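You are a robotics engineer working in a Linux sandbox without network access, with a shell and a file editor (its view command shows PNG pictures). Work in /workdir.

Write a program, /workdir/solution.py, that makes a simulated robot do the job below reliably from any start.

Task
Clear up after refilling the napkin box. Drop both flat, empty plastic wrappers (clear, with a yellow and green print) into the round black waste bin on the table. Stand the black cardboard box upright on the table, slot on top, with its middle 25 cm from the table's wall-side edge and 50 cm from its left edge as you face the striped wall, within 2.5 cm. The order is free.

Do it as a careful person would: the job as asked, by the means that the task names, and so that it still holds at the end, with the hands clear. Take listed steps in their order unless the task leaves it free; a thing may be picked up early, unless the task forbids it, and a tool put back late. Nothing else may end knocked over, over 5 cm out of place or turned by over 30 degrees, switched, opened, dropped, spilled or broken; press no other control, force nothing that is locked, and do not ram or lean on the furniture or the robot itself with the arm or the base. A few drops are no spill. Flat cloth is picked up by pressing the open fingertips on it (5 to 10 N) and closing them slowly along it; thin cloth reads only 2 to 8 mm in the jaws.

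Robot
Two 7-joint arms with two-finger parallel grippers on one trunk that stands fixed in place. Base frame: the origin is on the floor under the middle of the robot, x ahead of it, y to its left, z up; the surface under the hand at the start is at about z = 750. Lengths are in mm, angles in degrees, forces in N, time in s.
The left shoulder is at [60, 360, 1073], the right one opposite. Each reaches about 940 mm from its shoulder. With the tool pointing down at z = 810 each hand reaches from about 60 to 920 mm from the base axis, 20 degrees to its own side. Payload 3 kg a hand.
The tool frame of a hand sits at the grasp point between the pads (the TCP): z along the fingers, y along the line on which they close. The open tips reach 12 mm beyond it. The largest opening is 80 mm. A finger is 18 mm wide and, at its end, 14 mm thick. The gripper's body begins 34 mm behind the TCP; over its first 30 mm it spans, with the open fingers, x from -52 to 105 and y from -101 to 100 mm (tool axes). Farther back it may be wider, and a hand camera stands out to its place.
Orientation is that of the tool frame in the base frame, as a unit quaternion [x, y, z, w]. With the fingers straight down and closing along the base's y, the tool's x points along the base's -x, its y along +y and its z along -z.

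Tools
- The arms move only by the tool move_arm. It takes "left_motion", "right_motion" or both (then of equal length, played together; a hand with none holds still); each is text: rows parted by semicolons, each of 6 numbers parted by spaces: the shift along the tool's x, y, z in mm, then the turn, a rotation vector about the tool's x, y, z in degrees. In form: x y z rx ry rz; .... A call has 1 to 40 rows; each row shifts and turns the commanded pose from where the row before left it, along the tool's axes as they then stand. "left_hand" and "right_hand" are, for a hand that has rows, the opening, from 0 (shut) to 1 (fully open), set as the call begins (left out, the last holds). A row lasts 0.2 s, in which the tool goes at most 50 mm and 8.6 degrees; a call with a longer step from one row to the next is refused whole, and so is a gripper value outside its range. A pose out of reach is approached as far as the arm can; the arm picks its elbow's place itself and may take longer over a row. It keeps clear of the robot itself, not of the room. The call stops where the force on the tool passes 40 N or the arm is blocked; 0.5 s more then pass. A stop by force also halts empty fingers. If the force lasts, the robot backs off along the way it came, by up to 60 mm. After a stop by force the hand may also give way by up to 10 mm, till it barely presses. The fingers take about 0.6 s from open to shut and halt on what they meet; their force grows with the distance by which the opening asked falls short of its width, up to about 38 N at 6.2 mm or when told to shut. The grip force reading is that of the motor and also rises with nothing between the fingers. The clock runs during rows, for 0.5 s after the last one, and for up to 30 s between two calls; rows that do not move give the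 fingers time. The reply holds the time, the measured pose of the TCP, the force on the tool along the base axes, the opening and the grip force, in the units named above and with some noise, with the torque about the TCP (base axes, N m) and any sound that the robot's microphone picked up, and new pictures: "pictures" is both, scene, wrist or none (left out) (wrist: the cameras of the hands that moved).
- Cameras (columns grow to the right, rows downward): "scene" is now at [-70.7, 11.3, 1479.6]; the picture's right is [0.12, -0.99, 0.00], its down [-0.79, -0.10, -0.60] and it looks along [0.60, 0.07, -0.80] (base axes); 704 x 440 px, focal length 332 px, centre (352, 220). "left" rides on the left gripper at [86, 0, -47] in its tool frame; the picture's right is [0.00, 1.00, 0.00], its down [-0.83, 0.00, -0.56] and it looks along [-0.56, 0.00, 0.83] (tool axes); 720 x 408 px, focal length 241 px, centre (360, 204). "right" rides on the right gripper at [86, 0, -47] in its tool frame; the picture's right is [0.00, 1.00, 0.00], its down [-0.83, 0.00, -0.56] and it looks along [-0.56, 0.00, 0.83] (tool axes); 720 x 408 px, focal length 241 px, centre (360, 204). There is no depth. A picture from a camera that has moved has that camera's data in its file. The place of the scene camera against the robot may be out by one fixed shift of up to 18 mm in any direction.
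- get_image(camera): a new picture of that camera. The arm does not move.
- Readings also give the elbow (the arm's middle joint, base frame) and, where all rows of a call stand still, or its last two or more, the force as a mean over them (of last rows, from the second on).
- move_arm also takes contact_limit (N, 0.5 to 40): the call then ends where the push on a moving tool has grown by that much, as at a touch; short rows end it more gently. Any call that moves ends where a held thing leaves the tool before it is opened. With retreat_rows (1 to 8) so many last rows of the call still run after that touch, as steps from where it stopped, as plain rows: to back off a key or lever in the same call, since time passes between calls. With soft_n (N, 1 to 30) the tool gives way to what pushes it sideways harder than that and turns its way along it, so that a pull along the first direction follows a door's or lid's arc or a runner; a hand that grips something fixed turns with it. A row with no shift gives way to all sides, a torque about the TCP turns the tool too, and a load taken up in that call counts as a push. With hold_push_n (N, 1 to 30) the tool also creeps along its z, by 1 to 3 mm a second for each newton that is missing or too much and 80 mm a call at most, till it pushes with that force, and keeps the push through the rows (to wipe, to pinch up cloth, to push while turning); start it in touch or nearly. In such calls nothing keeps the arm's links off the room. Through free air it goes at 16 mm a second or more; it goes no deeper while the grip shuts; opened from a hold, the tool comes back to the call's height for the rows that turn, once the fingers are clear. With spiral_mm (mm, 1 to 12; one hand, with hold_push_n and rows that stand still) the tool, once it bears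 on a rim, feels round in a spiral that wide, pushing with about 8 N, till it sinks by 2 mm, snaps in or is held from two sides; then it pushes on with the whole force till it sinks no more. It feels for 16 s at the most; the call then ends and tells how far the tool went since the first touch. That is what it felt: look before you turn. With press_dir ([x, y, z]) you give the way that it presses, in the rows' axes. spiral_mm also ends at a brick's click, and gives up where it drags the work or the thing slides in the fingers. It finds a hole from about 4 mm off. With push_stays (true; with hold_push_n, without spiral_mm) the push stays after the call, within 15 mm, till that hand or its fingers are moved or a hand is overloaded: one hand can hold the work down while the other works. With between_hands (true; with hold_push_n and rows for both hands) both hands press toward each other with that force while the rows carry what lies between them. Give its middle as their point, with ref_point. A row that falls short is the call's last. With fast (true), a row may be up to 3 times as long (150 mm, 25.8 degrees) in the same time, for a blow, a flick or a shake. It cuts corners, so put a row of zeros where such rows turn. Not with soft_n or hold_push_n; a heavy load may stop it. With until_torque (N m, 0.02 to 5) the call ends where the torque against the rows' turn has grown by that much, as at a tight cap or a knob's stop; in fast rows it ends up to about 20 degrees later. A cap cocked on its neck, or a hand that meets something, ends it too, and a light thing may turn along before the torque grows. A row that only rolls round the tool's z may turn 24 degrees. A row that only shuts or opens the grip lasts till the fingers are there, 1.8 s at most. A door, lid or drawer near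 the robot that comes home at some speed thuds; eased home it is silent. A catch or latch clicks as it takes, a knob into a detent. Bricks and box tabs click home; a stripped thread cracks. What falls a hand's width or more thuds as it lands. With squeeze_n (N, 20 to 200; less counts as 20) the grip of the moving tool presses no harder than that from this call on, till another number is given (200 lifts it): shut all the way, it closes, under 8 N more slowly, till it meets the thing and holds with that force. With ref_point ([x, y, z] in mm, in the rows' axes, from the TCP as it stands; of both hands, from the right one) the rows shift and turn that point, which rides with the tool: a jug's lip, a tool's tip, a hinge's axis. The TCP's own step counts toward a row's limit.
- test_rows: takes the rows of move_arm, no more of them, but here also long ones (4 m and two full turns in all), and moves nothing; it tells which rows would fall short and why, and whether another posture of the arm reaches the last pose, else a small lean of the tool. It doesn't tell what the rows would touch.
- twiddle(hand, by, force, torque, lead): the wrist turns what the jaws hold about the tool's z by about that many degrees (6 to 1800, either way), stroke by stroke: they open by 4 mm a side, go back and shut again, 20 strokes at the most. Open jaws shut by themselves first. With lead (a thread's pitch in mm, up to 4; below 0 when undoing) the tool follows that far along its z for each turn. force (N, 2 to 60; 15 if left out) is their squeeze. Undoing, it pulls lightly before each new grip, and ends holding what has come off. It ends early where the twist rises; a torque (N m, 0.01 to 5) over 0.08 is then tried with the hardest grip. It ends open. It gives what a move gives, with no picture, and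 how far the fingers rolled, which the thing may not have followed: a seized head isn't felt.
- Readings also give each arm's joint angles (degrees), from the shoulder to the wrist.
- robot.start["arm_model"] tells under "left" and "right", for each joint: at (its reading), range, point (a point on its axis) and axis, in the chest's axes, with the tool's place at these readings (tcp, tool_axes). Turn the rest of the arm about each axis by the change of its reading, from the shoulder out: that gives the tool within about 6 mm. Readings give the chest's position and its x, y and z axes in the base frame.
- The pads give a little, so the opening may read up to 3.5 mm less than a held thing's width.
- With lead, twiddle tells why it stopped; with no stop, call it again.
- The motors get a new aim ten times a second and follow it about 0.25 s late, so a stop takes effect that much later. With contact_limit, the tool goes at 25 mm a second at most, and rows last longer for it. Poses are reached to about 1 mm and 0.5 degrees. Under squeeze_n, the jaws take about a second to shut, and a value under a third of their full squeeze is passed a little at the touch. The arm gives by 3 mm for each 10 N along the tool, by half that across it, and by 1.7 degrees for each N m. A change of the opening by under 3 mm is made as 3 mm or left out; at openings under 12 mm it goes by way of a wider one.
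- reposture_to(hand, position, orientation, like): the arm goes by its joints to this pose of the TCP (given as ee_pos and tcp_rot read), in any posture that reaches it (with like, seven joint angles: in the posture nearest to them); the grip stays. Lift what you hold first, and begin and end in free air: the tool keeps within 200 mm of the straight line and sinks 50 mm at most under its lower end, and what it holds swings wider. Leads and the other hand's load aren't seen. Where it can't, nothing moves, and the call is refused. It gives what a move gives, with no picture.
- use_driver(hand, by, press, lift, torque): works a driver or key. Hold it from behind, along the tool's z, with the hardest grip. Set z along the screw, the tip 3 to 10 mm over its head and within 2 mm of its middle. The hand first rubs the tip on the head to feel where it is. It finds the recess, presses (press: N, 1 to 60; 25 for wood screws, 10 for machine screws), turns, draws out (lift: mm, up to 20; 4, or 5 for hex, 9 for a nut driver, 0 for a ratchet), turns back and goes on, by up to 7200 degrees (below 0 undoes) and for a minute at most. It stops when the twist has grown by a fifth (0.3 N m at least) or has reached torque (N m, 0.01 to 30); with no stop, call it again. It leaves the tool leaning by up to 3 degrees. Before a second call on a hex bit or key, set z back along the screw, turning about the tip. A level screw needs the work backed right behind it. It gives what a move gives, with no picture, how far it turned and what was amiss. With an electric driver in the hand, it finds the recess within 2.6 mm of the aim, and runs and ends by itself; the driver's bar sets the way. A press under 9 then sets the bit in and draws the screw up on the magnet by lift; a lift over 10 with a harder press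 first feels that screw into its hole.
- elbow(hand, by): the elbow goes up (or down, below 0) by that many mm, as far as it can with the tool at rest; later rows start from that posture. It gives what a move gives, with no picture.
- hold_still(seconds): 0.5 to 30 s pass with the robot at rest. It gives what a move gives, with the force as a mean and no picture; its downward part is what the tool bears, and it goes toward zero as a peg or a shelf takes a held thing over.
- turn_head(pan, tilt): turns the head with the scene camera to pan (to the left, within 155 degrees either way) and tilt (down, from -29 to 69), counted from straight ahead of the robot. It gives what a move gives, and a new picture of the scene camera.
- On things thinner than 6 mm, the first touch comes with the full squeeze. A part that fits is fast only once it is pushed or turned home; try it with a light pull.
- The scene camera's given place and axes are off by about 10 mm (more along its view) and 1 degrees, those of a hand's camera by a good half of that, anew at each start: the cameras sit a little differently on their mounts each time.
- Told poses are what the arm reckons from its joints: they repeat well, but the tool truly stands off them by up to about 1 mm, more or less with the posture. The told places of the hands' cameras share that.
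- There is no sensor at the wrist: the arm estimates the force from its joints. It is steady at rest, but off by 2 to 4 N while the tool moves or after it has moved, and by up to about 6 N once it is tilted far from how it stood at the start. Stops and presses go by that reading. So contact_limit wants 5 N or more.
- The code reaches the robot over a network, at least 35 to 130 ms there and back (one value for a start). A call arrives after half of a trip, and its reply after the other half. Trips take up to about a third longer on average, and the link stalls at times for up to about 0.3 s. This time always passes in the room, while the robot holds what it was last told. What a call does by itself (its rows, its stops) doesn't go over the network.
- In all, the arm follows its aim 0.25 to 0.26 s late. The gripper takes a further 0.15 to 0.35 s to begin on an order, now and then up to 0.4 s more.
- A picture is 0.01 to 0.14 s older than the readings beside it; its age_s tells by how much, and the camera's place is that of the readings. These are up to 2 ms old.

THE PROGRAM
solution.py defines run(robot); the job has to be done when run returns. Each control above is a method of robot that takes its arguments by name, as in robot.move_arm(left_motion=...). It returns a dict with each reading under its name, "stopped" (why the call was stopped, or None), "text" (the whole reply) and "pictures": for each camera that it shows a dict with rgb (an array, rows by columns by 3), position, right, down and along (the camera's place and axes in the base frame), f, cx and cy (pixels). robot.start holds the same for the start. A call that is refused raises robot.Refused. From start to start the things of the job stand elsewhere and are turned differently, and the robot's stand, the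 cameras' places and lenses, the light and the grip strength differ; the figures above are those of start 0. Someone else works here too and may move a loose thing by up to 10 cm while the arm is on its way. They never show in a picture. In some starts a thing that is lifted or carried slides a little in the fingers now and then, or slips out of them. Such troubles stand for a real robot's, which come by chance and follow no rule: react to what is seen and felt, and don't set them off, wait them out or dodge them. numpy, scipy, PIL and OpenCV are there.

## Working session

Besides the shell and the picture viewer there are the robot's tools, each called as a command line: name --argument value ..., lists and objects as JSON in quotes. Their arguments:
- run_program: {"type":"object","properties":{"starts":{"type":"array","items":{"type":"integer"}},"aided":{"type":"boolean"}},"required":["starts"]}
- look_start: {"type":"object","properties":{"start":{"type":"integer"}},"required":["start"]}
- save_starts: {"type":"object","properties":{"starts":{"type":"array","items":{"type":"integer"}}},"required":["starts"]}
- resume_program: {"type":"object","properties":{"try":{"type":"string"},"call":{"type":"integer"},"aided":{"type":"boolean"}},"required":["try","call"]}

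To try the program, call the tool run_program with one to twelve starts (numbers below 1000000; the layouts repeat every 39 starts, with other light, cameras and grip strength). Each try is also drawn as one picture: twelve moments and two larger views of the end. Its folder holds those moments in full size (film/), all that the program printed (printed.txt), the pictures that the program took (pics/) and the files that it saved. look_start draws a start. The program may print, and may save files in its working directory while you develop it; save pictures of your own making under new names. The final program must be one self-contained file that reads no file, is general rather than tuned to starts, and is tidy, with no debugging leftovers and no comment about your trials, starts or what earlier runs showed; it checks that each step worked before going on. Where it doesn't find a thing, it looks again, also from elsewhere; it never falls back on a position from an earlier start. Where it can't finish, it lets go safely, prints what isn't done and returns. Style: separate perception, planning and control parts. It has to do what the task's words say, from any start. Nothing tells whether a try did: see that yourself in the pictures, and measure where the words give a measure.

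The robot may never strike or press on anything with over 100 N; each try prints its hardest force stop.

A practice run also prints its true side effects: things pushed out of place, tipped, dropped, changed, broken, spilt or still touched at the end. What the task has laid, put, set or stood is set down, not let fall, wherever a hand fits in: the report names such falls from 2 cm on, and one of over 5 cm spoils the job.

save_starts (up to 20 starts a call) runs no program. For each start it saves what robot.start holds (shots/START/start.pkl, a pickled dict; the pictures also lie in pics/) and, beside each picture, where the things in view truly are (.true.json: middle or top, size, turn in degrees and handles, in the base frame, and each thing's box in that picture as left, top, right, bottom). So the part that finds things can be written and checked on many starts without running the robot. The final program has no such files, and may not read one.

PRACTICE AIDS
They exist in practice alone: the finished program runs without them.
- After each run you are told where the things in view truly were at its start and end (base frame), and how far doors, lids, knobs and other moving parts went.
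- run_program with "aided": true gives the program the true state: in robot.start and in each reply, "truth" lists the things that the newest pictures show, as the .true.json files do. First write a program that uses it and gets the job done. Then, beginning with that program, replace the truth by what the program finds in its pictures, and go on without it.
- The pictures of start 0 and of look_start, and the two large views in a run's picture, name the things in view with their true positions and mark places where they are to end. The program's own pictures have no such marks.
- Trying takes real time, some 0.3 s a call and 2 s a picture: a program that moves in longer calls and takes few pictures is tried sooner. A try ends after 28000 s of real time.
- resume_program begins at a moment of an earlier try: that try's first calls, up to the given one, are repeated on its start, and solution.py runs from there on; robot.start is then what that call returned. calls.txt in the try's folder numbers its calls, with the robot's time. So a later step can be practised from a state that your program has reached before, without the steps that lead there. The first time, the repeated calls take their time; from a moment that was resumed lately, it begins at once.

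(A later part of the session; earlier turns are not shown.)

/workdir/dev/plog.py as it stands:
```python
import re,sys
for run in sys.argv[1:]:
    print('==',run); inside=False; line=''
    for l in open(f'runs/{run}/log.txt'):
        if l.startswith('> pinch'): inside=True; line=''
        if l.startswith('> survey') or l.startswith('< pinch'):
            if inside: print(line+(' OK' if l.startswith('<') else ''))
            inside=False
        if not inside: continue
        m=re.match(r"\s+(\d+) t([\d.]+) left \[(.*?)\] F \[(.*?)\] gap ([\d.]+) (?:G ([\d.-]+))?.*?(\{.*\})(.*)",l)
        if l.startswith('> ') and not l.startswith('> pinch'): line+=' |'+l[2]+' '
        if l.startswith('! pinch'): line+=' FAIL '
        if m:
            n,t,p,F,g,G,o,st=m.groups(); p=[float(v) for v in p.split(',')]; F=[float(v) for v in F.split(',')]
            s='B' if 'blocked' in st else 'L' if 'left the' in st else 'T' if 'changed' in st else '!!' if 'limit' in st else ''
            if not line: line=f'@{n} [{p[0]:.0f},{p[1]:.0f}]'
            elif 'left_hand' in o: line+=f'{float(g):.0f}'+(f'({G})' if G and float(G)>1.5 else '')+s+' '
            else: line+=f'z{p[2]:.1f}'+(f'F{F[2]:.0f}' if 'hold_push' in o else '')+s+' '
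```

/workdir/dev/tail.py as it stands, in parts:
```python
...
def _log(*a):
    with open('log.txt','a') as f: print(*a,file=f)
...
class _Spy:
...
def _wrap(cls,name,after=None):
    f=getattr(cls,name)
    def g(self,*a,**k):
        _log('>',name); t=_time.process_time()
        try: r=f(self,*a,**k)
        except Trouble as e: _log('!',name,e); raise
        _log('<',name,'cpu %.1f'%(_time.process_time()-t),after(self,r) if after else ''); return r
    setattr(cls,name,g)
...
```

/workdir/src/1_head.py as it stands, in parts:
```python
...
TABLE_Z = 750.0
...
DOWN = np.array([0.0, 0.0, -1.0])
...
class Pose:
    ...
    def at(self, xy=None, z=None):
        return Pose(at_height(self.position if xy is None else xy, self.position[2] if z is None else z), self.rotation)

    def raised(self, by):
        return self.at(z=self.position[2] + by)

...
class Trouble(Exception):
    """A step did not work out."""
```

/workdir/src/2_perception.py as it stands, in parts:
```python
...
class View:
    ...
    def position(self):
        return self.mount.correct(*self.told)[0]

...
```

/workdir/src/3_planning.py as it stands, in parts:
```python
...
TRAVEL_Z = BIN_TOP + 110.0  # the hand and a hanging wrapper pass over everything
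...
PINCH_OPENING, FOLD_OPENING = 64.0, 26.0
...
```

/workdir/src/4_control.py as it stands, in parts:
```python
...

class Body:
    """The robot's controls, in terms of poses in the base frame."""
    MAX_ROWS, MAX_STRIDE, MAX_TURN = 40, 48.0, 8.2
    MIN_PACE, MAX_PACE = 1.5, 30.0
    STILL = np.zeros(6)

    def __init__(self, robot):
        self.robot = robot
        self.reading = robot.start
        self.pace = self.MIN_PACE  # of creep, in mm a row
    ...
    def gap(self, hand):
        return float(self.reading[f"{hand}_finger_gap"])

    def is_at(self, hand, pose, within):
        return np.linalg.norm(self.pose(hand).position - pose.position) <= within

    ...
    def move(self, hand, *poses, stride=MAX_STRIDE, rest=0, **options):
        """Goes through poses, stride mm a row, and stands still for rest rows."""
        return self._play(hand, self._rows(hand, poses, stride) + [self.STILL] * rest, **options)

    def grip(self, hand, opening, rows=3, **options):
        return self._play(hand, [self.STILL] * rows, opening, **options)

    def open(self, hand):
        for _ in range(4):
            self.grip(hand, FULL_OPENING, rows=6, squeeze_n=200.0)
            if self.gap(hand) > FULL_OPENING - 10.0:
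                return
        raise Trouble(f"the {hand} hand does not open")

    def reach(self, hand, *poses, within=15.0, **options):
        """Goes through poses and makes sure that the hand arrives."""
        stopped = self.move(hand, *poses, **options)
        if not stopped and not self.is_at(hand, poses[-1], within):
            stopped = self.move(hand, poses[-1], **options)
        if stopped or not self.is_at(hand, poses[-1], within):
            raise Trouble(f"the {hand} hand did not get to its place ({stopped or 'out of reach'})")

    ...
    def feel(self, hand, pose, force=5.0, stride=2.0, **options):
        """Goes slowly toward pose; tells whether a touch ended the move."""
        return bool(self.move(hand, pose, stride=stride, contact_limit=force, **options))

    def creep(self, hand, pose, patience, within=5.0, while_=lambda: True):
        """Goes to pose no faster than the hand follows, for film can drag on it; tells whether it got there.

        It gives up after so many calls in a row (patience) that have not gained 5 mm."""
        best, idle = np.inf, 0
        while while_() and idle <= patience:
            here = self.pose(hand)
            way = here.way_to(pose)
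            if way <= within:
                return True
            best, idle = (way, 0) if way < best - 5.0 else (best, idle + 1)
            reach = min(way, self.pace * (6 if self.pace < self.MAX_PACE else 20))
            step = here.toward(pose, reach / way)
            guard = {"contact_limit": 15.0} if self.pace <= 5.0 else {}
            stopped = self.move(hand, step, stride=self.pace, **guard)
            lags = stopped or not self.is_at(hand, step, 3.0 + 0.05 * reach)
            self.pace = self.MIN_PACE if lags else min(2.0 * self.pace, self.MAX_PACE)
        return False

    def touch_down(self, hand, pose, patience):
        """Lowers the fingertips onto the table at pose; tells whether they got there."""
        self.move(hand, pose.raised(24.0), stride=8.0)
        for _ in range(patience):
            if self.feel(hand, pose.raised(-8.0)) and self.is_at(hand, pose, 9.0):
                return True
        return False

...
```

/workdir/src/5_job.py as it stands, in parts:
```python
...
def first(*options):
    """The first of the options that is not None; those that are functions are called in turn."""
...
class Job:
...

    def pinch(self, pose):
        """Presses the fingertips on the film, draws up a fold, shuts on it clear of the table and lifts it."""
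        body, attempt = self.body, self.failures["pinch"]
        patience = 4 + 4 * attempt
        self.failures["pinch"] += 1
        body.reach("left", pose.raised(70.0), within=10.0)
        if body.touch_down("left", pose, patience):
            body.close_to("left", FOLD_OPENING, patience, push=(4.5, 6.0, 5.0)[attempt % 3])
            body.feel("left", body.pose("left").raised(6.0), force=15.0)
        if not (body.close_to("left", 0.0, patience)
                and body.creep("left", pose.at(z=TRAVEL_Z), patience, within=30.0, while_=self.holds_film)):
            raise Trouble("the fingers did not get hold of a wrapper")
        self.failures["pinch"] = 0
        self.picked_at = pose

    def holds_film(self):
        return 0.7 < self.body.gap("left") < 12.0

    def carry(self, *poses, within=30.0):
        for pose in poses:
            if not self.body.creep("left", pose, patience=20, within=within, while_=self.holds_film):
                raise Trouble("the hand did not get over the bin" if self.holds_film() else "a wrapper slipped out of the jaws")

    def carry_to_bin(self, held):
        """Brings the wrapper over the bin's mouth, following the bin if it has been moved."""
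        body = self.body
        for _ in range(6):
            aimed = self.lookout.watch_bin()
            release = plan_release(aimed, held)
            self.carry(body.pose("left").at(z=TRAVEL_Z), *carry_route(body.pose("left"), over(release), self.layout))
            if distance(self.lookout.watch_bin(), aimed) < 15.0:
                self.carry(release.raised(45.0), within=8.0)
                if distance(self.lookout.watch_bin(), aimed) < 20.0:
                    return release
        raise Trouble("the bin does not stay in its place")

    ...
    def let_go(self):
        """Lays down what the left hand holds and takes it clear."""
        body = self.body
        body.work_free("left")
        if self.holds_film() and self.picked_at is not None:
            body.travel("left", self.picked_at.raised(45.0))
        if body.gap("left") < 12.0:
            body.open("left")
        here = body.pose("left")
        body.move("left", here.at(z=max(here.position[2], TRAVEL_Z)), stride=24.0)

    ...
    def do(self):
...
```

```bash
cd /workdir && cat src/2_perception.py; ls runs | tail -20
```

```text
# ======================================================================================
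# Perception
# ======================================================================================

def lattice(half, step):
    n = np.round(np.broadcast_to(half, 2) / step).astype(int)
    return np.dstack(np.meshgrid(np.arange(-n[0], n[0] + 1), np.arange(-n[1], n[1] + 1), indexing="ij")) * float(step)


def disc(radius):
    size = 2 * max(1, int(round(radius))) + 1
    return cv2.getStructuringElement(cv2.MORPH_ELLIPSE, (size, size))


def opened(mask, radius):
    return cv2.morphologyEx(mask.astype(np.uint8), cv2.MORPH_OPEN, disc(radius)) > 0


def closed(mask, radius):
    return cv2.morphologyEx(mask.astype(np.uint8), cv2.MORPH_CLOSE, disc(radius)) > 0


def grown(mask, radius):
    return cv2.dilate(mask.astype(np.uint8), disc(radius)) > 0


def blobs(mask):
    """The connected parts of a mask, the largest first."""
    labels, count = ndimage.label(mask)
    sizes = np.bincount(labels.ravel())[1:]
    return [labels == i + 1 for i in np.argsort(-sizes)[:8]] if count else []


def ramp(value, zero, one):
    return np.clip((value - zero) / (one - zero), 0.0, 1.0)


class Mount:
    """How a camera truly sits: a shift and a turn from its told place, in its own axes."""

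    def __init__(self, error=np.zeros(6)):
        self.error = np.array(error, float)

    def correct(self, position, axes):
        return (position + axes @ self.error[:3],
                axes @ Rotation.from_rotvec(self.error[3:], degrees=True).as_matrix())


class View:
    """A picture with its camera; gap is the opening of the fingers that a hand's camera sees."""

    def __init__(self, picture, mount=None, gap=None):
        self.rgb = np.asarray(picture["rgb"], np.float32)
        self.told = (np.asarray(picture["position"], float),
                     np.column_stack([picture[k] for k in ("right", "down", "along")]).astype(float))
        self.f = float(picture["f"])
        self.centre = np.array([picture["cx"], picture["cy"]], float) - 0.5
        self.mount = mount or Mount()
        self.clear = self._clear_of_fingers(gap)
        self.wood = self._wood_colour()

    @property
    def position(self):
        return self.mount.correct(*self.told)[0]

    def _clear_of_fingers(self, gap):
        clear = np.ones(self.rgb.shape[:2], np.float32)
        for side in (-1, 1) if gap is not None else ():
            corners = np.array([[x, side * (gap / 2 + y), z] for x in (-15, 15)
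                                for y, z in ((-5, 15), (20, 15), (-5, -15), (8, -40), (36, -40), (30, -15))])
            local = (corners - CAMERA_IN_TOOL) @ CAMERA_AXES_IN_TOOL
            outline = cv2.convexHull((self.centre + self.f * local[:, :2] / local[:, 2:]).astype(np.int32))
            cv2.fillConvexPoly(clear, outline, 0.0)
        return clear

    def _wood_colour(self):
        """The table's colour in this picture: the yardstick for its exposure and colour cast."""
        rgb, seen, _ = self.plan((560.0, 70.0), (300.0, 560.0), TABLE_Z, 8.0, smooth=False)
        red, green, blue = np.moveaxis(rgb + 1.0, -1, 0)
        brown = seen & (red > 1.08 * green) & (red < 1.6 * green) & (blue < 0.87 * green) & (green > 18) & (green < 140)
        return np.median(rgb[brown], 0) if brown.sum() > 50 else np.array([63.0, 49.0, 33.0])

    def project(self, points, mount=None):
        position, axes = (mount or self.mount).correct(*self.told)
        local = (np.asarray(points, float) - position) @ axes
        depth = local[..., 2:]
        return np.where(depth > 1, self.centre + self.f * local[..., :2] / np.maximum(depth, 1), -1e4)

    def on_table(self, pixels, mount):
        position, axes = mount.correct(*self.told)
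        rays = np.column_stack([(pixels - self.centre) / self.f, np.ones(len(pixels))]) @ axes.T
        return position[:2] + rays[:, :2] * (TABLE_Z - position[2]) / rays[:, 2:]

    def sees(self, points):
        uv = np.round(self.project(points)).astype(int)
        rows, columns = self.clear.shape
        inside = (uv[..., 0] > 0) & (uv[..., 0] < columns - 1) & (uv[..., 1] > 0) & (uv[..., 1] < rows - 1)
        return inside & (self.clear[np.clip(uv[..., 1], 0, rows - 1), np.clip(uv[..., 0], 0, columns - 1)] > 0)

    def smoothed(self, point, step):
        """The picture, blurred so that it can be sampled every step mm around point."""
        pixels = step * self.f / np.linalg.norm(point - self.position)
        return cv2.GaussianBlur(self.rgb, (0, 0), max(0.5, 0.4 * pixels))

    def sample(self, source, points, mount=None):
        uv = self.project(points, mount).astype(np.float32)
        return cv2.remap(source, uv[..., 0], uv[..., 1], cv2.INTER_LINEAR, borderMode=cv2.BORDER_REPLICATE)

    def plan(self, centre, half, z, step, yaw=0.0, smooth=True):
        """The level plane z as seen from straight above: colours, what is in sight, and the cells' places."""
        xy = lattice(half, step) @ turn2(yaw).T + np.asarray(centre, float)
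        source = self.smoothed(at_height(centre, z), step) if smooth else self.rgb
        return self.sample(source, at_height(xy, z)), self.sees(at_height(xy, z)), xy

    def balanced(self, rgb):
        """Red, green and blue without the cast, in units of the table's green."""
        return np.moveaxis(rgb / self.wood * [1.29, 1.0, 0.67], -1, 0) + 1e-3


# ---- colours

def is_wood(view, rgb):
    red, green, blue = view.balanced(rgb)
    return (red - blue > 0.24) & (red - blue < 1.15) & (red - green > 0.25 * (red - blue)) & (green < 1.75)


def is_print(view, rgb):
    red, green, blue = view.balanced(rgb)
    return (green > 2.0) & (red < 1.12 * green) & (red > 0.88 * green) & (blue < 0.84 * green)


def greenness(view, rgb):
    red, green, blue = view.balanced(rgb)
    return ramp(red / green, 0.98, 0.85) * ramp(blue / green, 1.15, 1.0) * (green > 0.7)


def is_red(view, rgb):
    red, green, blue = view.balanced(rgb)
    return (red > 0.7) & (red > 2.5 * green) & (red > 2.5 * blue)


def blackness(view, rgb):
    red, green, blue = view.balanced(rgb)
    return ramp(green, 1.5, 0.9) * ramp(np.abs(red - blue), 0.36, 0.16)


# ---- the table

def best_line(along, across):
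    """The nearly level line across = a + b * along that most points lie on: (a, b, their count)."""
    best = (0.0, 0.0, 0)
    for slope in np.tan(np.radians(np.arange(-15.0, 15.1, 0.5))) if len(along) > 10 else ():
        offsets = np.sort(across - slope * along)
        counts = np.searchsorted(offsets, offsets + 7.0) - np.arange(len(offsets))
        if counts.max() > best[2]:
            best = (offsets[counts.argmax()] + 3.5, slope, int(counts.max()))
    offset, slope, count = best
    for _ in range(2 if count > 10 else 0):
        near = np.abs(across - offset - slope * along) < 5.0
        slope, offset = np.polyfit(along[near], across[near], 1)
    return offset, slope, count


def find_table(views, step=2.0):
    """The table by its wall-side and left edges: where the wood ends in all the views together."""
    edges = ([], [])
    maps = []
    for view in views:
        rgb, seen, xy = view.plan((680.0, 280.0), (520.0, 640.0), TABLE_Z, step)
        maps.append((opened(is_wood(view, rgb) & seen, 10.0 / step), seen))
    parts = blobs(np.any([wood for wood, _ in maps], 0))
    if not parts:
        return None
    for (wood, seen), axis in product(maps, (0, 1)):
        top, mask, in_sight, places = (np.moveaxis(a, axis, 0) for a in (parts[0], wood & parts[0], seen, xy))
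        lanes = np.flatnonzero(mask.any(0))
        last, last_of_all = (len(a) - 1 - a[::-1, lanes].argmax(0) for a in (mask, top))
        ahead = np.minimum(last + np.arange(1, 7)[:, None], len(mask) - 1)
        good = in_sight[ahead, lanes].all(0) & (last + 6 < len(mask)) & ((last_of_all - last) * step < 25.0)
        edges[axis].append(places[last[good], lanes[good]] + np.eye(2)[axis] * step / 2)
    lines = []
    for axis, points in enumerate(map(np.vstack, edges)):
        offset, slope, count = best_line(points[:, 1 - axis], points[:, axis])
        if count * step < 300.0:
            return None
        lines.append(points[np.abs(points[:, axis] - offset - slope * points[:, 1 - axis]) < 6.0])
    wall, left = lines

    def misfit(p):
        return np.r_[((wall - p[:2]) @ turn2(p[2]))[:, 0], ((left - p[:2]) @ turn2(p[2]))[:, 1]]

    fit = optimize.least_squares(misfit, [wall[:, 0].mean(), left[:, 1].mean(), 0.0])
    return Table(fit.x[:2], fit.x[2]) if np.std(fit.fun) < 5.0 else None


# ---- how a hand's camera sits

def grain(view, step):
    """The fine markings of the bare wood as seen from above (0 elsewhere), and the cells' places."""
    rgb, seen, xy = view.plan((600.0, 230.0), (440.0, 540.0), TABLE_Z, step)
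    bare = ~grown(~(closed(is_wood(view, rgb), 1) & seen), 8.0 / step)

    def local_mean(values, width):
        weight = cv2.GaussianBlur(bare.astype(np.float32), (0, 0), width / step)
        return cv2.GaussianBlur(values * bare, (0, 0), width / step) / np.maximum(weight, 1e-3)

    light = np.log(rgb.mean(-1) + 10.0)
    marks = local_mean(light, 1.5) - local_mean(light, 7.0)
    return np.clip(marks / np.sqrt(local_mean(marks ** 2, 30.0) + 1e-6), -3.0, 3.0) * bare, xy


def grain_matches(one, other, size, reach):
    """Patches of one grain map found again in the other: (cell, shift in cells, sharpness of the match)."""
    for row, column in product(*(range(reach, n - size - reach, size * 2 // 3) for n in one.shape)):
        patch = one[row:row + size, column:column + size]
        around = other[row - reach:row + size + reach, column - reach:column + size + reach]
        if min(np.mean(patch != 0), np.mean(around[reach:-reach, reach:-reach] != 0)) < 0.6:
            continue
        match = cv2.matchTemplate(around, patch, cv2.TM_CCORR_NORMED)
        i, j = np.unravel_index(match.argmax(), match.shape)
        if match[i, j] < 0.4 or not (0 < i < 2 * reach and 0 < j < 2 * reach):
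            continue
        near = match[i - 1:i + 2, j - 1:j + 2].astype(float)
        slope = np.array([near[2, 1] - near[0, 1], near[1, 2] - near[1, 0]]) / 2
        twist = (near[0, 2] + near[2, 0] - near[0, 0] - near[2, 2]) / 4
        curve = np.array([[2 * near[1, 1] - near[0, 1] - near[2, 1], twist], [twist, 2 * near[1, 1] - near[1, 0] - near[1, 2]]])
        if np.linalg.eigvalsh(curve)[0] > 1e-3:
            shift = np.array([i, j]) - reach + np.linalg.solve(curve, slope)
            yield (row + size // 2, column + size // 2), shift, np.linalg.cholesky(curve)


def fit_mount(views, step=1.5):
    """Sets the mount shared by the views so that they agree on the wood's grain; tells whether they do."""
    mount, spread = views[0].mount, np.array([6.0, 6.0, 8.0, 0.6, 0.6, 0.6])
    for reach, slack in ((45.0, 1.0), (9.0, 0.3)):
        maps, pairs = [grain(view, step) for view in views], []
        for (a, (one, xy)), (b, (other, _)) in combinations(zip(views, maps), 2):
            found = list(grain_matches(one, other, int(100.0 / step), int(reach / step)))
            if found:
                cells, shifts, weights = map(np.array, zip(*found))
                places = at_height(xy[tuple(cells.T)], TABLE_Z)
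                pairs.append((a, a.project(places), b, b.project(places + at_height(shifts * step, 0.0)), weights))
        if len(pairs) < 3:
            return False

        def misfit(error):
            trial = Mount(error)
            return np.concatenate([np.einsum("ni,nij->nj", a.on_table(in_a, trial) - b.on_table(in_b, trial), weights).ravel()
                                   for a, in_a, b, in_b, weights in pairs] + [0.3 * error / spread])

        for scale in (4.0 * slack, slack):
            fit = optimize.least_squares(misfit, mount.error, loss="cauchy", f_scale=scale, x_scale=spread)
            mount.error = fit.x
    return len(fit.fun) > 80 and np.median(np.abs(fit.fun)) < 0.3


# ---- the box

def box_pattern(step):
    """The box's top with a strip of table round it, as brightness and tealness."""
    fine = 4
    u, v = np.moveaxis(lattice(np.round((BOX_HALF + 6.0) / step) * step, step / fine), -1, 0)
    pattern = np.zeros(u.shape + (2,), np.float32)
    pattern[:] = (0.25, -0.12)
    for (u0, u1, v0, v1), look in (
            ((-89, 89, -64, 64), (0.0, 0.0)),
            ((-91, -87, -64, 64), (0.75, 0.0)),  # the flap's worn edge
            ((-47, 43, -16.5, 18.5), (0.9, 0.0)),  # the slot's cut rim
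            ((-44, 40, -14, 16), (0.35, 0.0)),
            ((-77, -26, 42, 52), (0.7, 0.0)),  # lines of text
            ((-77, -16, 29, 35), (0.35, 0.3)),
            ((-39, 40, -32.5, -26.5), (0.45, 0.0)),
            ((51.5, 81.5, -16, -2), (1.0, 0.0)),  # the router's picture
            ((54.5, 58, -2, 18), (0.65, 0.0)),
            ((74.5, 78, -2, 18), (0.65, 0.0)),
            ((-87, -42, -59, -50), (0.25, 0.3)),  # the waves
            ((-42, 12, -56, -46), (0.25, 0.3)),
            ((12, 56, -60, -51), (0.25, 0.3)),
            ((56, 89, -56, -46), (0.25, 0.3))):
        pattern[(u >= u0) & (u <= u1) & (v >= v0) & (v <= v1)] = look
    return cv2.GaussianBlur(pattern, (0, 0), 0.5 * fine)[::fine, ::fine]


def box_features(rgb):
    root = np.sqrt(rgb / 255.0)
    return np.dstack([root.mean(-1), (root[..., 1] + root[..., 2]) / 2 - root[..., 0]]).astype(np.float32)


def find_box(view, near=(560.0, 70.0), within=(480.0, 640.0), yaws=np.arange(-180.0, 180.0, 7.5)):
    """The slotted top of the box around near, or None."""
    step = 4.0
    pattern = box_pattern(step)
    source = box_features(view.smoothed(at_height(near, BOX_TOP), step))
    best = (-1.0, None)
    for yaw in yaws:
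        xy = lattice(np.abs(turn2(yaw)) @ np.broadcast_to(within, 2) + BOX_HALF, step) @ turn2(yaw).T + near
        match = cv2.matchTemplate(view.sample(source, at_height(xy, BOX_TOP)), pattern, cv2.TM_CCOEFF_NORMED)
        middles = xy[pattern.shape[0] // 2:, pattern.shape[1] // 2:][:match.shape[0], :match.shape[1]]
        match[~view.sees(at_height(middles, BOX_TOP)) | (np.abs(middles - near) > within).any(-1)] = -1.0
        peak = np.unravel_index(match.argmax(), match.shape)
        if match[peak] > best[0]:
            best = (match[peak], Box(middles[peak], yaw))
    if best[1] is None:
        return None
    box, score = refine_box(view, best[1])
    return box if score > 0.6 else None


def box_is_at(view, box):
    seen, score = refine_box(view, box)
    return score > 0.45 and distance(seen.xy, box.xy) < 8.0


def refine_box(view, box):
    """The pose near box where the print round the slot matches best, and how well (1 is a perfect match)."""
    pose = np.r_[box.xy, box.yaw]
    for step in (4.0, 2.0):
        local = lattice(BOX_HALF + 6.0, step)
        seen = view.sees(at_height(Box(pose[:2], pose[2]).point(local), BOX_TOP))
        if seen.mean() < 0.35:
            return box, 0.0
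        seen &= (np.abs(local) < BOX_HALF - 1.0).all(-1) & (np.abs(local - SLOT_MIDDLE) > SLOT_HALF - 2.0).any(-1)
        source = box_features(view.smoothed(at_height(pose, BOX_TOP), step))
        slopes = np.linalg.qr(np.column_stack([np.ones(seen.sum()), local[seen]]))[0]

        def evened(features):
            return (features[seen] - slopes @ (slopes.T @ features[seen])).ravel()

        pattern = evened(box_pattern(step))

        def mismatch(p):
            look = evened(view.sample(source, at_height(Box(p[:2], p[2]).point(local), BOX_TOP)))
            return -look @ pattern / (np.linalg.norm(look) * np.linalg.norm(pattern) + 1e-9)

        fit = optimize.minimize(mismatch, pose, method="Nelder-Mead", options={
            "initial_simplex": pose + np.vstack([np.zeros(3), np.eye(3) * step * 0.7]), "xatol": 0.05, "fatol": 1e-4})
        pose = fit.x
    return Box(pose[:2], wrapped(pose[2])), -fit.fun


# ---- the bin

def find_bin(view, near=(560.0, 70.0), within=(420.0, 620.0), step=2.0):
    """The middle around near about which the most rays cross from a dark mouth onto a rim, or None."""
    border = int((BIN_RADIUS + 10.0) / step)
    rgb, seen, xy = view.plan(near, np.add(np.broadcast_to(within, 2), border * step), BIN_TOP, step)
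    rgb = cv2.GaussianBlur(rgb, (0, 0), 1.0)
    light, black = np.log(rgb.mean(-1) + 0.2 * view.wood[1]), blackness(view, rgb).astype(np.float32)

    def at(cells, radius=0.0, angle=0.0):
        i, j = border + np.round(turn2(angle)[:, 0] * radius / step).astype(int)
        return cells[i:i + cells.shape[0] - 2 * border, j:j + cells.shape[1] - 2 * border]

    votes, voters, angles = 0.0, 0.0, np.arange(0.0, 360.0, 6.0)
    for angle in angles:
        in_sight = at(seen, BIN_MOUTH_RADIUS, angle)
        rise = at(light, BIN_MOUTH_RADIUS + 4.0, angle) - at(light, BIN_MOUTH_RADIUS - 4.0, angle)
        dark = np.minimum(at(black, BIN_MOUTH_RADIUS - 10.0, angle), at(black, BIN_MOUTH_RADIUS - 30.0, angle))
        votes, voters = votes + np.clip(rise / 0.3, -0.5, 1.0) * dark * in_sight, voters + in_sight
    score = votes / np.maximum(voters, 0.7 * len(angles))
    peak = np.unravel_index(score.argmax(), score.shape)
    return at(xy)[peak] if score[peak] > 0.5 else None


# ---- the wrappers and the flowers

def through_mouth(view, points, bin_xy, margin=0.0):
    """Whether the lines of sight to points pass through the bin's mouth."""
    eye = view.position
    share = (BIN_TOP - eye[2]) / (points[..., 2:] - eye[2])
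    return np.linalg.norm(eye[:2] + share * (points[..., :2] - eye[:2]) - bin_xy, axis=-1) < BIN_RADIUS + margin


def find_wrappers(view, table, bin_xy=None, step=2.0):
    """The wrappers whose print a view shows on the table."""
    rgb, seen, xy = view.plan(table.point(TABLE_DEPTH / 2, TABLE_WIDTH / 2),
                              (TABLE_DEPTH / 2 + 30.0, TABLE_WIDTH / 2 + 30.0), FILM_Z, step, table.yaw)
    if bin_xy is not None:
        seen &= ~through_mouth(view, at_height(xy, FILM_Z), bin_xy, 30.0)
    yellow = is_print(view, rgb) & seen & (table.inset(xy) > 10.0)
    green = greenness(view, rgb) * seen
    wrappers = []
    for part in blobs(opened(closed(opened(yellow, 1), 9.0 / step), 6.0 / step)):
        outline = np.zeros(part.shape, np.uint8)
        cv2.fillConvexPoly(outline, cv2.convexHull(np.argwhere(part)[:, ::-1].astype(np.int32)), 1)
        around = grown(outline, 18.0 / step)
        if part.sum() * step ** 2 < 0.12 * PRINT_AREA or green[around].sum() * step ** 2 < 60.0:
            continue
        print_xy = xy[outline > 0].mean(0)
        narrow = np.linalg.eigh(np.cov(xy[outline > 0].T))[1][:, 0]
        across = (xy[around] - print_xy) @ narrow
        stripes = [max(green[around][np.abs(side * across - out) < 5.0].sum() for out in (30.0, 35.0, 40.0, 45.0))
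                   for side in (-1, 1)]
        whole = 0.6 * PRINT_AREA < outline.sum() * step ** 2 < 1.5 * PRINT_AREA
        to_clear_half = int(stripes[0] > 2.0 * stripes[1]) - int(stripes[1] > 2.0 * stripes[0]) if whole else 0
        wrappers.append(Wrapper(print_xy + to_clear_half * PRINT_TO_MIDDLE * narrow, print_xy, outline.sum() * step ** 2))
    return wrappers


def merged(sightings):
    """One wrapper for each that any view shows, from the view that shows the most of it."""
    wrappers = []
    for wrapper in sorted((wrapper for seen in sightings for wrapper in seen), key=lambda wrapper: abs(wrapper.area - PRINT_AREA)):
        if all(distance(wrapper.print_xy, other.print_xy) > 80.0 for other in wrappers):
            wrappers.append(wrapper)
    return tuple(wrappers)


def print_in_bin(views, bin_xy, step=3.0):
    """The height at which two views from above agree on print in or on the bin, or None if they show none."""
    best = (0.15, None)
    for z in np.arange(TABLE_Z, BIN_TOP + 61.0, 15.0):
        masks = []
        for view in views:
            rgb, seen, xy = view.plan(bin_xy, BIN_RADIUS + 40.0, z, step)
            inside = np.linalg.norm(xy - bin_xy, axis=-1) < (BIN_RADIUS + 40.0 if z > BIN_TOP - 30.0 else BIN_RADIUS)
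            masks.append(opened(is_print(view, rgb) & seen & inside, 1))
        both, either = np.all(masks, 0).sum(), np.any(masks, 0).sum()
        if both * step ** 2 > 400.0 and both / either > best[0]:
            best = (both / either, z)
    return best[1]


def find_flowers(view, table, step=4.0):
    """The middle of the bunch of red flowers, or None."""
    rgb, seen, xy = view.plan(table.point(TABLE_DEPTH / 2, TABLE_WIDTH / 2),
                              (TABLE_DEPTH / 2, TABLE_WIDTH / 2), FLOWERS_Z, step, table.yaw)
    parts = blobs(closed(opened(is_red(view, rgb) & seen, 1), 20.0 / step))
    return xy[parts[0]].mean(0) if parts and parts[0].sum() * step ** 2 > 2000.0 else None
054_start1051
054_start1052
054_start1053
054_start1054
054_start1055
055_start1009
055_start1017
055_start103
055_start1035
055_start115
055_start120
055_start123
055_start124
055_start128
055_start42
055_start59
055_start78
056_start1035
057_start120
058_start115
```

```bash
cd /workdir && python3 dev/plog.py 038_start115 038_start117 038_start116 053_start1035 051_start120 051_start123 | cut -c1-700; cat runs/056_start1035/printed.txt runs/057_start120/printed.txt runs/058_start115/printed.txt; sed -n 30,60p runs/038_start115/log.txt | cut -c1-260
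```

```text
== 038_start115
@31 [385,384] |t z786.3 z765.9T  |c z765.8F4 51 49 48 47 47 43 42 41 40 39 38 25!! z771.6  |c 0  |c  FAIL  |w 64  |c z780.5 z798.5 z834.2 z860.1 z1125.4 
@64 [367,355] |t z785.2 z766.1T  |c z766.3F5 25 z770.1  |c 2  |c z779.0 z797.4 z833.0 z904.6 z1049.9 z1124.1  OK
@98 [592,391] |t z786.0 z763.6T  |c z763.4F4 25 z767.2  |c 2  |c z776.3 z793.9 z830.5 z902.7 z1046.5 z1125.3  OK
== 038_start117
@31 [367,428] |t z784.9 z766.2T  |c z766.1F2 25 z771.2  |c 2  |c z780.1 z797.6 z834.1 z906.1 z1050.3 z1125.5  OK
@65 [597,443] |t z785.7 z763.8T  |c z763.8F3 25 z768.6  |c 0  |c  FAIL  |w 64  |c z778.5 z796.3 z832.4 z859.8 z1124.7 
@85 [619,444] |t z785.4 z763.7T  |c z763.5F6 26 z768.6  |c 2  |c z778.2 z795.6 z831.6 z904.0 z1048.5 z1124.3  OK
== 038_start116
@31 [420,473] |t z785.3 z765.6T  |c z765.4F3 26 z769.8  |c 2  |c z778.9 z796.6 z833.0 z904.5 z1048.8 z1125.0  OK
@65 [648,492] |t z786.2 z764.8T  |c z764.7F4 26 z769.2  |c 2  |c z778.0 z796.5 z832.4 z904.7 z1048.3 z1125.3  OK
== 053_start1035
== 051_start120
@31 [369,474] |t z786.8 z766.3T  |c z765.9F17 59 55 51 48 44 40 36 35(12.6)  FAIL  |w 64  |c z770.8 z776.0 z781.9 z800.9 z810.0 z828.3 z860.1 z1125.4 
@59 [360,454] |t z789.5 z783.1B z781.2B z779.2B z777.5B z774.4B z772.6B z771.7 z771.0B  FAIL  |w  |c z778.4 z784.9 z791.2 z796.3!! z800.5 z809.9 z827.2 z859.9 z1125.8 
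@85 [608,489] |t z786.1 z763.6T  |c z763.2F7 61(7.4) 61(17.9)  FAIL  |w  |c z764.0L z773.0 z791.2 z827.6 z859.2 z1124.8 
@104 [638,491] |t z785.2 z765.3 z763.6T  |c z763.8F2 59 55L 51 47 44 40L 37(3.5) 36(17.7)  FAIL  |w 64  |c z769.3 z787.9 z823.3 z860.1 z1125.3 
@130 [356,478] |t z786.1 z769.4 z766.2B z766.1T z766.0T z765.8T z766.2T z766.2T z766.2T z765.8T  |c z765.7F4 63(14.4)  FAIL  |w  |c z766.8L z775.9 z783.7 z801.3 z838.2 z859.1 z1125.6 
@157 [360,455] |t z784.9 z771.1 z770.2B z769.6T z769.0 z768.4B z768.1T z767.7 z767.4B z767.1 z767.0T z767.1T z767.4T z767.4T z766.8T z766.3T z766.4T z766.3T z766.2T z766.3T z766.3T z766.0T z766.1T z766.3T z766.3T  FAIL  |w  |c z774.6 z783.2 z800.8 z836.7 z859.8 z1125.0 
@196 [614,488] |t z784.4 z763.5T  |c z763.5F3 61(7.1) 59(12.8) 55(15.1) 54(18.4)  FAIL  |w 63  |c z774.1 z791.5 z827.1 z859.9 z1124.9 
@217 [640,491] |t z785.3 z763.6T  |c z763.5F7 62(10.9) 59(16.1) 57(18.3)  FAIL  |w 63  |c z773.4 z791.4 z826.3 z859.5 z1125.4 
@237 [358,480] |t z786.4 z774.2 z774.0B z773.7T z773.5 z773.3B z773.2T z772.6T z772.3T z772.2T z771.9 z771.9B z771.7 z771.7B z771.5T z771.4T z771.2T z771.2T z771.1T z771.1T z770.8T z770.6T z770.5T z770.4T z770.4T z770.3T z770.2T z770.1T z770.0T z770.0T z769.8T z769.6T z769.6T z769.6T z769.6T z769.6T z769.5T  FAIL  |w  |c z771.4 z775.0 z778.9 z785.7!! z793.3 z810.8 z845.8 z859.8 z1126.2 
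@291 [360,454] |t z785.4 z769.4 z767.5B z766.8T z766.3T z766.2T z765.9T z766.1T z766.1T z766.2T z766.2T z766.0T z766.1T  |c z766.0F4 63(15.0) 63(18.9) 63(18.6) 63(17.5) 63(17.3) 62(17.3) 62(18.6) 62(19.4) 62(18.0) 61(17.9) z767.8  |c 50 45 42 40(6.1) 37(11.5) 35(18.0) 31(31.2) 28(18.9) 28(17.9) 27(18.9) 26(18.4) 26(18.2) 26(17.0) 26(17.0)  |c  FAIL  |w 64  |c z776.8 z795.2 z830.3 z860.3 z1126.0 
@344 [612,489] |t z786.1 z763.4T  |c z763.3F7 60(3.5) 58(11.2) 55(17.2) 54(17.0) 53(18.1) 51(15.8) 50(18.5) 49(18.5) 47(19.1) z763.6  |c 40(8.9) 39(17.9) 37(16.9) 35(17.2) 34(18.2) 32(16.4) 31(17.5) 30(16.8) 30(18.4) 29(16.5) 29(18.4)  |c  FAIL  |w 64  |c z776.2 z794.4 z829.9 z860.3 z1125.6 
@382 [641,486] |t z786.7 z764.7T  |c z764.2F2 62(10.7) 59(15.1) 58(17.2) 57(17.7) 56(17.9) 55(18.0) 54(18.4) 54(17.3) 53(18.5) 53(18.6) z763.9  |c 51(17.3) 50(18.2) 50(18.3) 50(18.7) 49(17.9) 49(18.7) 49(17.3) 48(16.7) 48(19.3) 48(18.9) 48(18.0) 48(17.5) 48(17.4) 47(19.3)  |c  FAIL  |w 64  |c z779.5 z788.9 z806.7 z843.2 z859.4 z1125.2 
@425 [358,478] |t z785.4 z766.7T z766.7T z766.6T z766.4T z766.5T z766.2T z766.3T z766.2T z766.1T z766.2T z766.1T z766.2T z766.1T z766.1T z766.0T z766.0T z766.0T z766.0T z766.0T z766.0T z766.0T z765.9T z766.0T z765.9T z766.0T z766.0T z765.9T z765.9T z765.9T z765.9T z765.9T z765.9T z765.9T z766.0T z765.9T z765.9T z765.9T z766.0T z766.0T z766.0T z766.0T z765.8T z765.8T z765.8T z765.8T z765.8T z765.8T z765.8T z765.8T z765.8T z765.8T z765.9T  FAIL  |w  |c z774.5 z792.4 z827.9 z859.8 z1125.3 
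@491 [361,454] |t z786.2 z767.0 z766.5T  |c z766.5F4 63(14.8) 63(17.8) 62(18.0) 62(17.5) 62(18.7) 61(17.4) 60(18.4) 60(16.9) 59(17.3) 59(17.4) z768.2  |c 49(8.6) 46(12.4) 42(13.7) 37(10.5) 36(18.1) 34(16.3) 31(17.8) 30(18.5) 28(18.3) 26(16.6) 23(17.6) 20(16.6) 19(17.0)  |c  FAIL  |w 64  |c z778.2 z796.5 z832.1 z859.9 z1125.2 
== 051_start123
@31 [365,478] |t z786.1 z766.5T  |c z766.3F6 58 58(7.7)  FAIL  |w 64  |c z772.4 z790.5 z826.5 z859.9 z1124.7 
@52 [406,441] |t z786.1 z766.5 z766.1T  |c z765.9F6 62(11.1)  FAIL  |w  |c z766.8L z776.9 z785.4 z803.3 z839.6 z859.7 z1125.8 
@72 [605,494] |t z785.1 z764.1T  |c z764.0F4 57 54 50L 40(6.4)L 42(22.7)L  FAIL  |w 64  |c z775.2 z790.2 z799.6 z817.5 z853.5 z860.6 z1124.6 
@96 [640,496] |t z782.9 z764.3T  |c z764.1F5 58 54 50 46 42 38 34 31 26 z768.4  |c 24 17 14 2(17.2)  |c z778.1 z795.5 z831.6 z903.8 z1048.1 z1124.9  OK
@141 [367,476] |t z785.7 z769.2 z766.9B z766.6 z766.4B  FAIL  |w  |c z773.1 z791.6 z800.8 z818.4 z854.2 z859.3 z1124.8 
@161 [366,451] |t z785.4 z772.5T z767.0 z766.6T z766.4T z766.5T z766.5T z766.4T z766.4T  FAIL  |w  |c z771.6 z777.7 z791.8 z800.5 z818.5 z854.5 z859.9 z1124.8 
@188 [360,468] |t z786.6 z769.3 z766.6T z766.5T z766.3 z766.2T z766.1T z766.1T z766.0T z766.0T z766.0T z766.0T z766.2T  FAIL  |w  |c z766.5 z769.1 z773.6B z777.7 z783.5 z792.2 z809.7 z845.4 z860.0 z1125.6 
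@219 [373,438] |t z786.0 z772.2 z768.3B z767.9 z767.9B z767.8T z767.8 z767.8B z767.7T z767.6 z767.6B z767.6T z767.5 z767.5B z767.4T z767.4 z767.4B  FAIL  |w  |c z768.3 z771.4 z775.4B z778.1 z781.2 z783.9!! z785.6 z794.7 z811.7 z846.3 z860.1 z1125.1 
@256 [367,475] |t z785.6 z769.9 z766.4T z766.6T z766.4T z766.6T z766.1T z766.2T z766.2T z766.2T z766.1T z766.2 z766.2T z766.1T z766.2T z766.3T z766.3T z766.3T z766.3T z766.3T z766.1T  FAIL  |w  |c z770.1 z776.5 z792.8 z801.8 z819.2 z855.2 z1125.7 
@292 [366,450] |t z785.8 z767.4T z767.0 z767.0B z766.9T z767.1T z767.1T z767.0T z767.0T z766.9T z766.9T z766.9T z766.8T z766.8T z766.7T z766.7T z766.7T z766.4T  |c z766.4F2 64(16.0)  FAIL  |w  |c z769.8L z770.1L z774.0 z778.5 z781.8!! z783.6 z791.6 z810.2 z845.6 z859.3 z1126.0 
@331 [366,463] |t z786.3 z770.0 z766.1T  |c z766.1F5 64(11.4) 62(13.0) 61(16.0) 59(15.1) 46(1.9) 44(16.2)  FAIL  |w 63  |c z769.8 z774.6 z780.6!! z784.0 z792.9 z810.6 z846.1 z860.3 z1125.2 
@359 [367,433] |t z786.0 z774.6 z773.5B z771.9 z770.5B z769.3 z769.1B z769.2T z769.1T z769.0T z769.0T z768.9T z768.9T z768.8T z768.8T z768.8T z768.8T z768.8T z768.7T z768.7T z768.7T z768.6T z768.6T z768.6T z768.6T z768.5T z768.5T z768.5T z768.4T z768.4T z768.2T z768.1T z768.1T  FAIL  |w  |c z773.4 z778.5 z781.8!! z785.0 z793.7 z811.7 z847.3 z859.7 z1125.8 
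@409 [368,477] |t z786.5 z771.3 z767.6T z767.4 z767.5B z767.3 z767.4B z767.2 z767.3B z767.1 z767.3T z767.2T z767.2T z767.2T z767.2T z767.2T z767.1T z767.1T  |c z767.1F2 64(15.5) 64(16.1) 64(15.4) 64(16.1) 64(15.6) 64(15.1) 64(14.7) 64(15.1) 64(15.2) z767.1  |c 63(15.1) 63(14.8) 63(14.8) 63(15.1) 63(14.5) 63(16.2) 63(16.1) 63(16.6) 63(15.3) 63(16.3) 63(16.1) 63(15.9) 63(16.0) 63(15.7) 63(15.6) 63(16.1) 63(15.7)  |c  FAIL  |w  |c z769.1 z772.6 z776.8 z781.1B z783.5 z793.9L z802.7 z816.0 z824.4 z842.5 z859.7 80 z1125.7 
@476 [368,450] |t z785.8 z770.3 z766.6T  |c z766.5F2 64(10.8) 62(16.9) 62(15.9) 62(15.0) 61(15.6) 61(14.6) 60(15.8) 60(14.3) 60(16.3) z768.7  |c 51(2.0) 47(3.8) 45(7.1) 40(3.0) 36(1.7) 37(18.3) 28(2.7) 23 19(1.7) 15 0(11.3)  |c  FAIL  |w 64  |c z787.9 z791.7 z800.9 z819.0 z854.5 z860.7 z1125.9 
z765.3/g33.0(7/32) z765.4/g32.6(7/33) z765.5/g31.9(7/35) z766.0/g31.7(7/30) z766.1/g31.2(7/36) z766.1/g31.0(2/11)B z766.1/g30.6(7/40) z766.4/g29.7(7/36) z766.7/g28.6(7/37) z766.9/g27.9(7/38) z767.0/g27.1(7/38)B z767.2/g26.4(7/36) z767.3/g26.0(7/35) z767.4/g25.3(7/34)
z767.4/g25.3(9)B z767.5/g25.1(11)B z767.5/g24.9(10)B z767.6/g24.6(14)B z767.7/g24.4(11)B z767.7/g24.2(10)B
z767.4/g23.8(7/36) z770.9/g8.3(7/41) z774.1/g2.2(7/41) z788.5/g1.8(7/33) z794.1/g1.8(7/18)
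z824.8/g1.8(7) z854.1/g1.8(4) z884.6/g1.8(5) z914.6/g1.8(5) z944.9/g1.8(6) z974.7/g1.8(4)
z769.3/g23.2(8/36) z773.3/g0.0(4/16)L z777.4/g0.0(8/32) z783.9/g0.0(8/13) z789.2/g0.0(7/4) z795.4/g0.0(7/4)
z824.6/g0.0(2) z854.7/g0.0(1) z885.1/g0.0(1) z914.5/g0.0(1) z944.4/g0.0(2) z973.5/g0.0(2)
  23 t46.0 left [718.4, 151.3, 870.1] F [-1.3, 0.0, 0.1] gap 27.5 q46 [92.9, -9.1, 49.2] {}  
< slide_box cpu 0.3 
> survey
  24 t50.5 left [499.2, 27.1, 1269.0] F [0.0, -0.5, 1.6] gap 79.9 q46 [64.8, 6.8, 118.1] {'left_hand': 1.0}  
  25 get_image {'camera': 'left'}
  26 t53.6 left [599.9, 400.8, 1230.0] F [-0.6, -1.0, 0.1] gap 79.9 q46 [73.6, -0.7, 114.4] {'left_hand': 1.0}  
  27 get_image {'camera': 'left'}
  28 get_image {'camera': 'right'}
< survey cpu 0.4 goal [720.6 150. ] yaw 0.18 box (([718.5, 149.7]), -0.5) bin [ 492. -190.] off [-6.  2.] fl [803.2 -39.3] wr [(([591.2, 390.3]), 12632), (([384.5, 383.8]), 11432)]
> bin_wrapper
> hover_over_wrapper
  29 t57.6 left [384.9, 383.5, 911.8] F [-0.9, -0.1, 1.2] gap 64.0 q46 [152.3, -0.6, 59.9] {'left_hand': 0.8}  
  30 get_image {'camera': 'left'}
< hover_over_wrapper cpu 0.3 Wrapper(xy=array([384.5, 383.8]), print_xy=array([381.4, 341.9]), area=np.float64(11432.0))
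> pinch
  31 t58.8 left [384.7, 384.4, 832.2] F [-0.4, 0.1, 1.2] gap 64.0 q46 [152.9, 0.5, 46.5] {}  
> touch_down
  32 t60.5 left [384.7, 384.0, 786.3] F [-0.6, -1.2, 0.6] gap 64.0 q46 [152.1, 1.7, 38.8] {}  
  33 t63.6 left [385.7, 384.3, 765.9] F [-1.9, -0.9, 2.3] gap 64.0 q46 [151.2, 2.2, 35.7] {'contact_limit': 5.0} stopped in row 13 (left hand): the force on the tool changed by as much as was asked; the commanded pose now l 
< touch_down cpu 0.0 True
> close_to
  34 t64.8 left [385.8, 384.2, 765.8] F [-2.3, -0.8, 4.3] gap 64.0 q46 [151.1, 2.3, 35.6] {'hold_push_n': 4.5}  
  35 t67.2 left [385.4, 384.4, 765.8] F [-1.4, -0.5, 4.2] gap 51.0 q46 [151.2, 2.4, 35.5] {'squeeze_n': 20.0, 'hold_push_n': 4.5, 'left_hand': 0.325}  
  36 t69.1 left [385.4, 384.3, 765.8] F [-0.8, -4.9, 7.1] gap 48.6 q46 [151.2, 2.4, 35.6] {'squeeze_n': 20.0, 'hold_push_n': 4.5, 'left_hand': 0.325}  
  37 t70.7 left [385.3, 384.3, 765.8] F [-0.1, -7.2, 7.7] gap 47.8 q46 [151.3, 2.4, 35.6] {'squeeze_n': 20.0, 'hold_push_n': 4.5, 'left_hand': 0.325}  
  38 t73.9 left [385.2, 384.2, 766.0] F [1.0, -4.8, 4.4] gap 47.0 q46 [151.3, 2.5, 35.6] {'squeeze_n': 20.0, 'hold_push_n': 4.5, 'left_hand': 0.325}  
  39 t75.1 left [384.9, 384.2, 766.3] F [0.4, -3.5, 3.9] gap 46.7 q46 [151.3, 2.5, 35.7] {'squeeze_n': 20.0, 'hold_push_n': 4.5, 'left_hand': 0.325}  
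  40 t77.6 left [384.4, 384.2, 766.7] F [-1.4, -1.4, 3.1] gap 43.2 q46 [151.3, 2.4, 35.9] {'squeeze_n': 20.0, 'hold_push_n': 4.5, 'left_hand': 0.325}  
  41 t78.8 left [384.5, 384.1, 766.8] F [-1.5, -0.5, 3.2] gap 42.1 q46 [151.3, 2.5, 35.9] {'squeeze_n': 20.0, 'hold_push_n': 4.5, 'left_hand': 0.325}  
  42 t80.4 left [384.8, 384.0, 766.6] F [-1.8, -1.4, 2.8] gap 40.8 q46 [151.3, 2.5, 35.7] {'squeeze_n': 20.0, 'hold_push_n': 4.5, 'left_hand': 0.325}  
  43 t81.6 left [385.0, 384.0, 766.6] F [-1.9, -2.3, 3.2] gap 40.2 q46 [151.3, 2.5, 35.7] {'squeeze_n': 20.0, 'hold_push_n': 4.5, 'left_hand': 0.325}  
```

```bash
cd /workdir && python3 - <<'EOF'
import re
p='src/4_control.py'; s=open(p).read()
old=s[s.index('    def touch_down(self'):]
new='''    def touch_down(self, hand, pose):
        """Lowers the fingertips onto the table at pose; tells whether they got there."""
        self.move(hand, pose.raised(24.0), stride=8.0)
        for _ in range(PATIENCE):
            touched = self.feel(hand, pose.raised(-8.0))
            if touched and self.pose(hand).position[2] < pose.position[2] + 8.0:
                return self.is_at(hand, pose, 25.0)
        return False

    def gather(self, hand, opening, push):
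        """Presses the fingertips on the table and closes them along it; tells whether they got to the opening."""
        press = {"hold_push_n": push, "press_dir": self.pose(hand).rotation.inv().apply(DOWN).tolist()}
        self.grip(hand, None, **press)
        self.grip(hand, opening, squeeze_n=GENTLE_SQUEEZE, **press)
        return self.gap(hand) <= opening + 4.0

    def ease_shut(self, hand, z):
        """Shuts the jaws without pressing down, rising to z at most; goes on for as long as they gain."""
        best, idle = self.gap(hand), 0
        while self.gap(hand) > FILM_GAP[1] and idle <= PATIENCE:
            here = self.pose(hand)
            self.move(hand, here.raised(np.clip(z - here.position[2], 0.0, 6.0)), stride=1.0, rest=25,
                      opening=0.0, squeeze_n=GENTLE_SQUEEZE)
            best, idle = (self.gap(hand), 0) if self.gap(hand) < best - 1.0 else (best, idle + 1)
        self.pace = self.MIN_PACE

    def work_free(self, hand, pulls=300):
        """Gets a hand that sticks to the film off it: lets go, then draws it straight up, gently at first."""
        above = self.pose(hand).at(z=TABLE_Z + 110.0)
        if self.pose(hand).position[2] >= above.position[2]:
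            return
        for _ in range(8):
            if self.gap(hand) < PINCH_OPENING - 4.0:
                self.grip(hand, PINCH_OPENING, rows=8, squeeze_n=200.0)
        for pull in range(pulls):
            if self.creep(hand, above, patience=PATIENCE if pull == 0 else 0):
                return
            self.move(hand, self.pose(hand).raised(40.0), stride=8.0 if pull < 20 else 40.0, rest=10)
        raise Trouble(f"the {hand} hand is stuck")
'''
s=s.replace(old,new)
s=s.replace('''class Body:
''','''GENTLE_SQUEEZE = 20.0
FILM_GAP = (0.7, 8.0)  # what the shut jaws read with a fold between them
PATIENCE = 40          # calls without gain before a move that the film holds back is given up


class Body:
''')
s=s.replace('def creep(self, hand, pose, patience, within=5.0, while_=lambda: True):','def creep(self, hand, pose, patience=PATIENCE, within=5.0, while_=lambda: True):')
s=s.replace('It gives up after so many calls in a row (patience) that have not gained 5 mm.','It gives up after so many calls in a row (patience) that have not gained 2 mm.')
s=s.replace('if way < best - 5.0 else','if way < best - 2.0 else')
open(p,'w').write(s)

p='src/5_job.py'; s=open(p).read()
old=s[s.index('    def pinch(self'):s.index('    def carry_to_bin')]
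new='''    def pinch(self, pose):
        """Presses the fingertips on the film, draws up a fold, shuts on it clear of the table and lifts it."""
        body, attempt = self.body, self.failures["pinch"]
        self.failures["pinch"] += 1
        body.reach("left", pose.raised(70.0), within=10.0)
        if not body.touch_down("left", pose):
            raise Trouble("the fingertips did not get down on a wrapper")
        clear = body.pose("left").raised(6.0)
        if body.gather("left", FOLD_OPENING, push=(4.5, 6.0, 5.0)[attempt % 3]):
            body.feel("left", clear, force=15.0)
            body.grip("left", 0.0, squeeze_n=GENTLE_SQUEEZE)
        body.ease_shut("left", clear.position[2] + 2.0)
        if not body.creep("left", pose.at(z=TRAVEL_Z), within=30.0, while_=self.holds_film):
            raise Trouble("the fingers did not get hold of a wrapper")
        self.failures["pinch"] = 0
        self.picked_at = pose

    def holds_film(self):
        return FILM_GAP[0] < self.body.gap("left") <= FILM_GAP[1]

    def carry(self, *poses, within=30.0):
        for pose in poses:
            if not self.body.creep("left", pose, within=within, while_=self.holds_film):
                raise Trouble("the hand did not get over the bin" if self.holds_film() else "a wrapper slipped out of the jaws")

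'''
s=s.replace(old,new)
s=s.replace('if body.gap("left") < 12.0:','if body.gap("left") <= FILM_GAP[1]:')
open(p,'w').write(s)
EOF
cat > exp/e13.py <<'EOF'

_wrap(Body,'touch_down',lambda j,r:r); _wrap(Body,'gather',lambda j,r:r); _wrap(Body,'ease_shut'); _wrap(Body,'creep',lambda j,r:r); _wrap(Body,'work_free')
EOF
cat > exp/e23.py <<'EOF'

def run(robot):
    robot=_Spy(robot); job=Job(robot); b=job.body
    _log('> pinch'); t=_time.time()
    here=b.pose('left'); clear=here.raised(6.0)
    b.ease_shut('left',clear.position[2]+2)
    r=b.creep('left',here.at(z=TRAVEL_Z),within=30.0,while_=job.holds_film)
    _log('< pinch'); print(r,b.gap('left'),b.pose('left').position,robot.n,_time.time()-t)
    if not r:
        b.work_free('left')
        job.layout.bin=None; job.do()
EOF
dev/build.sh "exp/e13.py exp/e23.py"; grep -n "gap.*left\b" src/*.py | head; python3 - <<'EOF'
import re,glob
# gaps while holding film in all whole runs
import collections
c=collections.Counter()
for f in glob.glob('/workdir/runs/03[78]_*/log.txt')+glob.glob('/workdir/runs/051_*/log.txt'):
    for l in open(f):
        m=re.match(r"\s+(\d+) t([\d.]+) left \[(.*?)\] F \[(.*?)\] gap ([\d.]+)",l)
        if m:
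            z=float(m.group(3).split(',')[2]); g=float(m.group(5))
            if z>850 and g<20: c[round(g*2)/2]+=1
print(sorted(c.items()))
EOF
```

```text
src/5_job.py:203:        return FILM_GAP[0] < self.body.gap("left") <= FILM_GAP[1]
src/5_job.py:272:        if body.gap("left") <= FILM_GAP[1]:
[(0.0, 1), (1.5, 134), (2.0, 230)]
```

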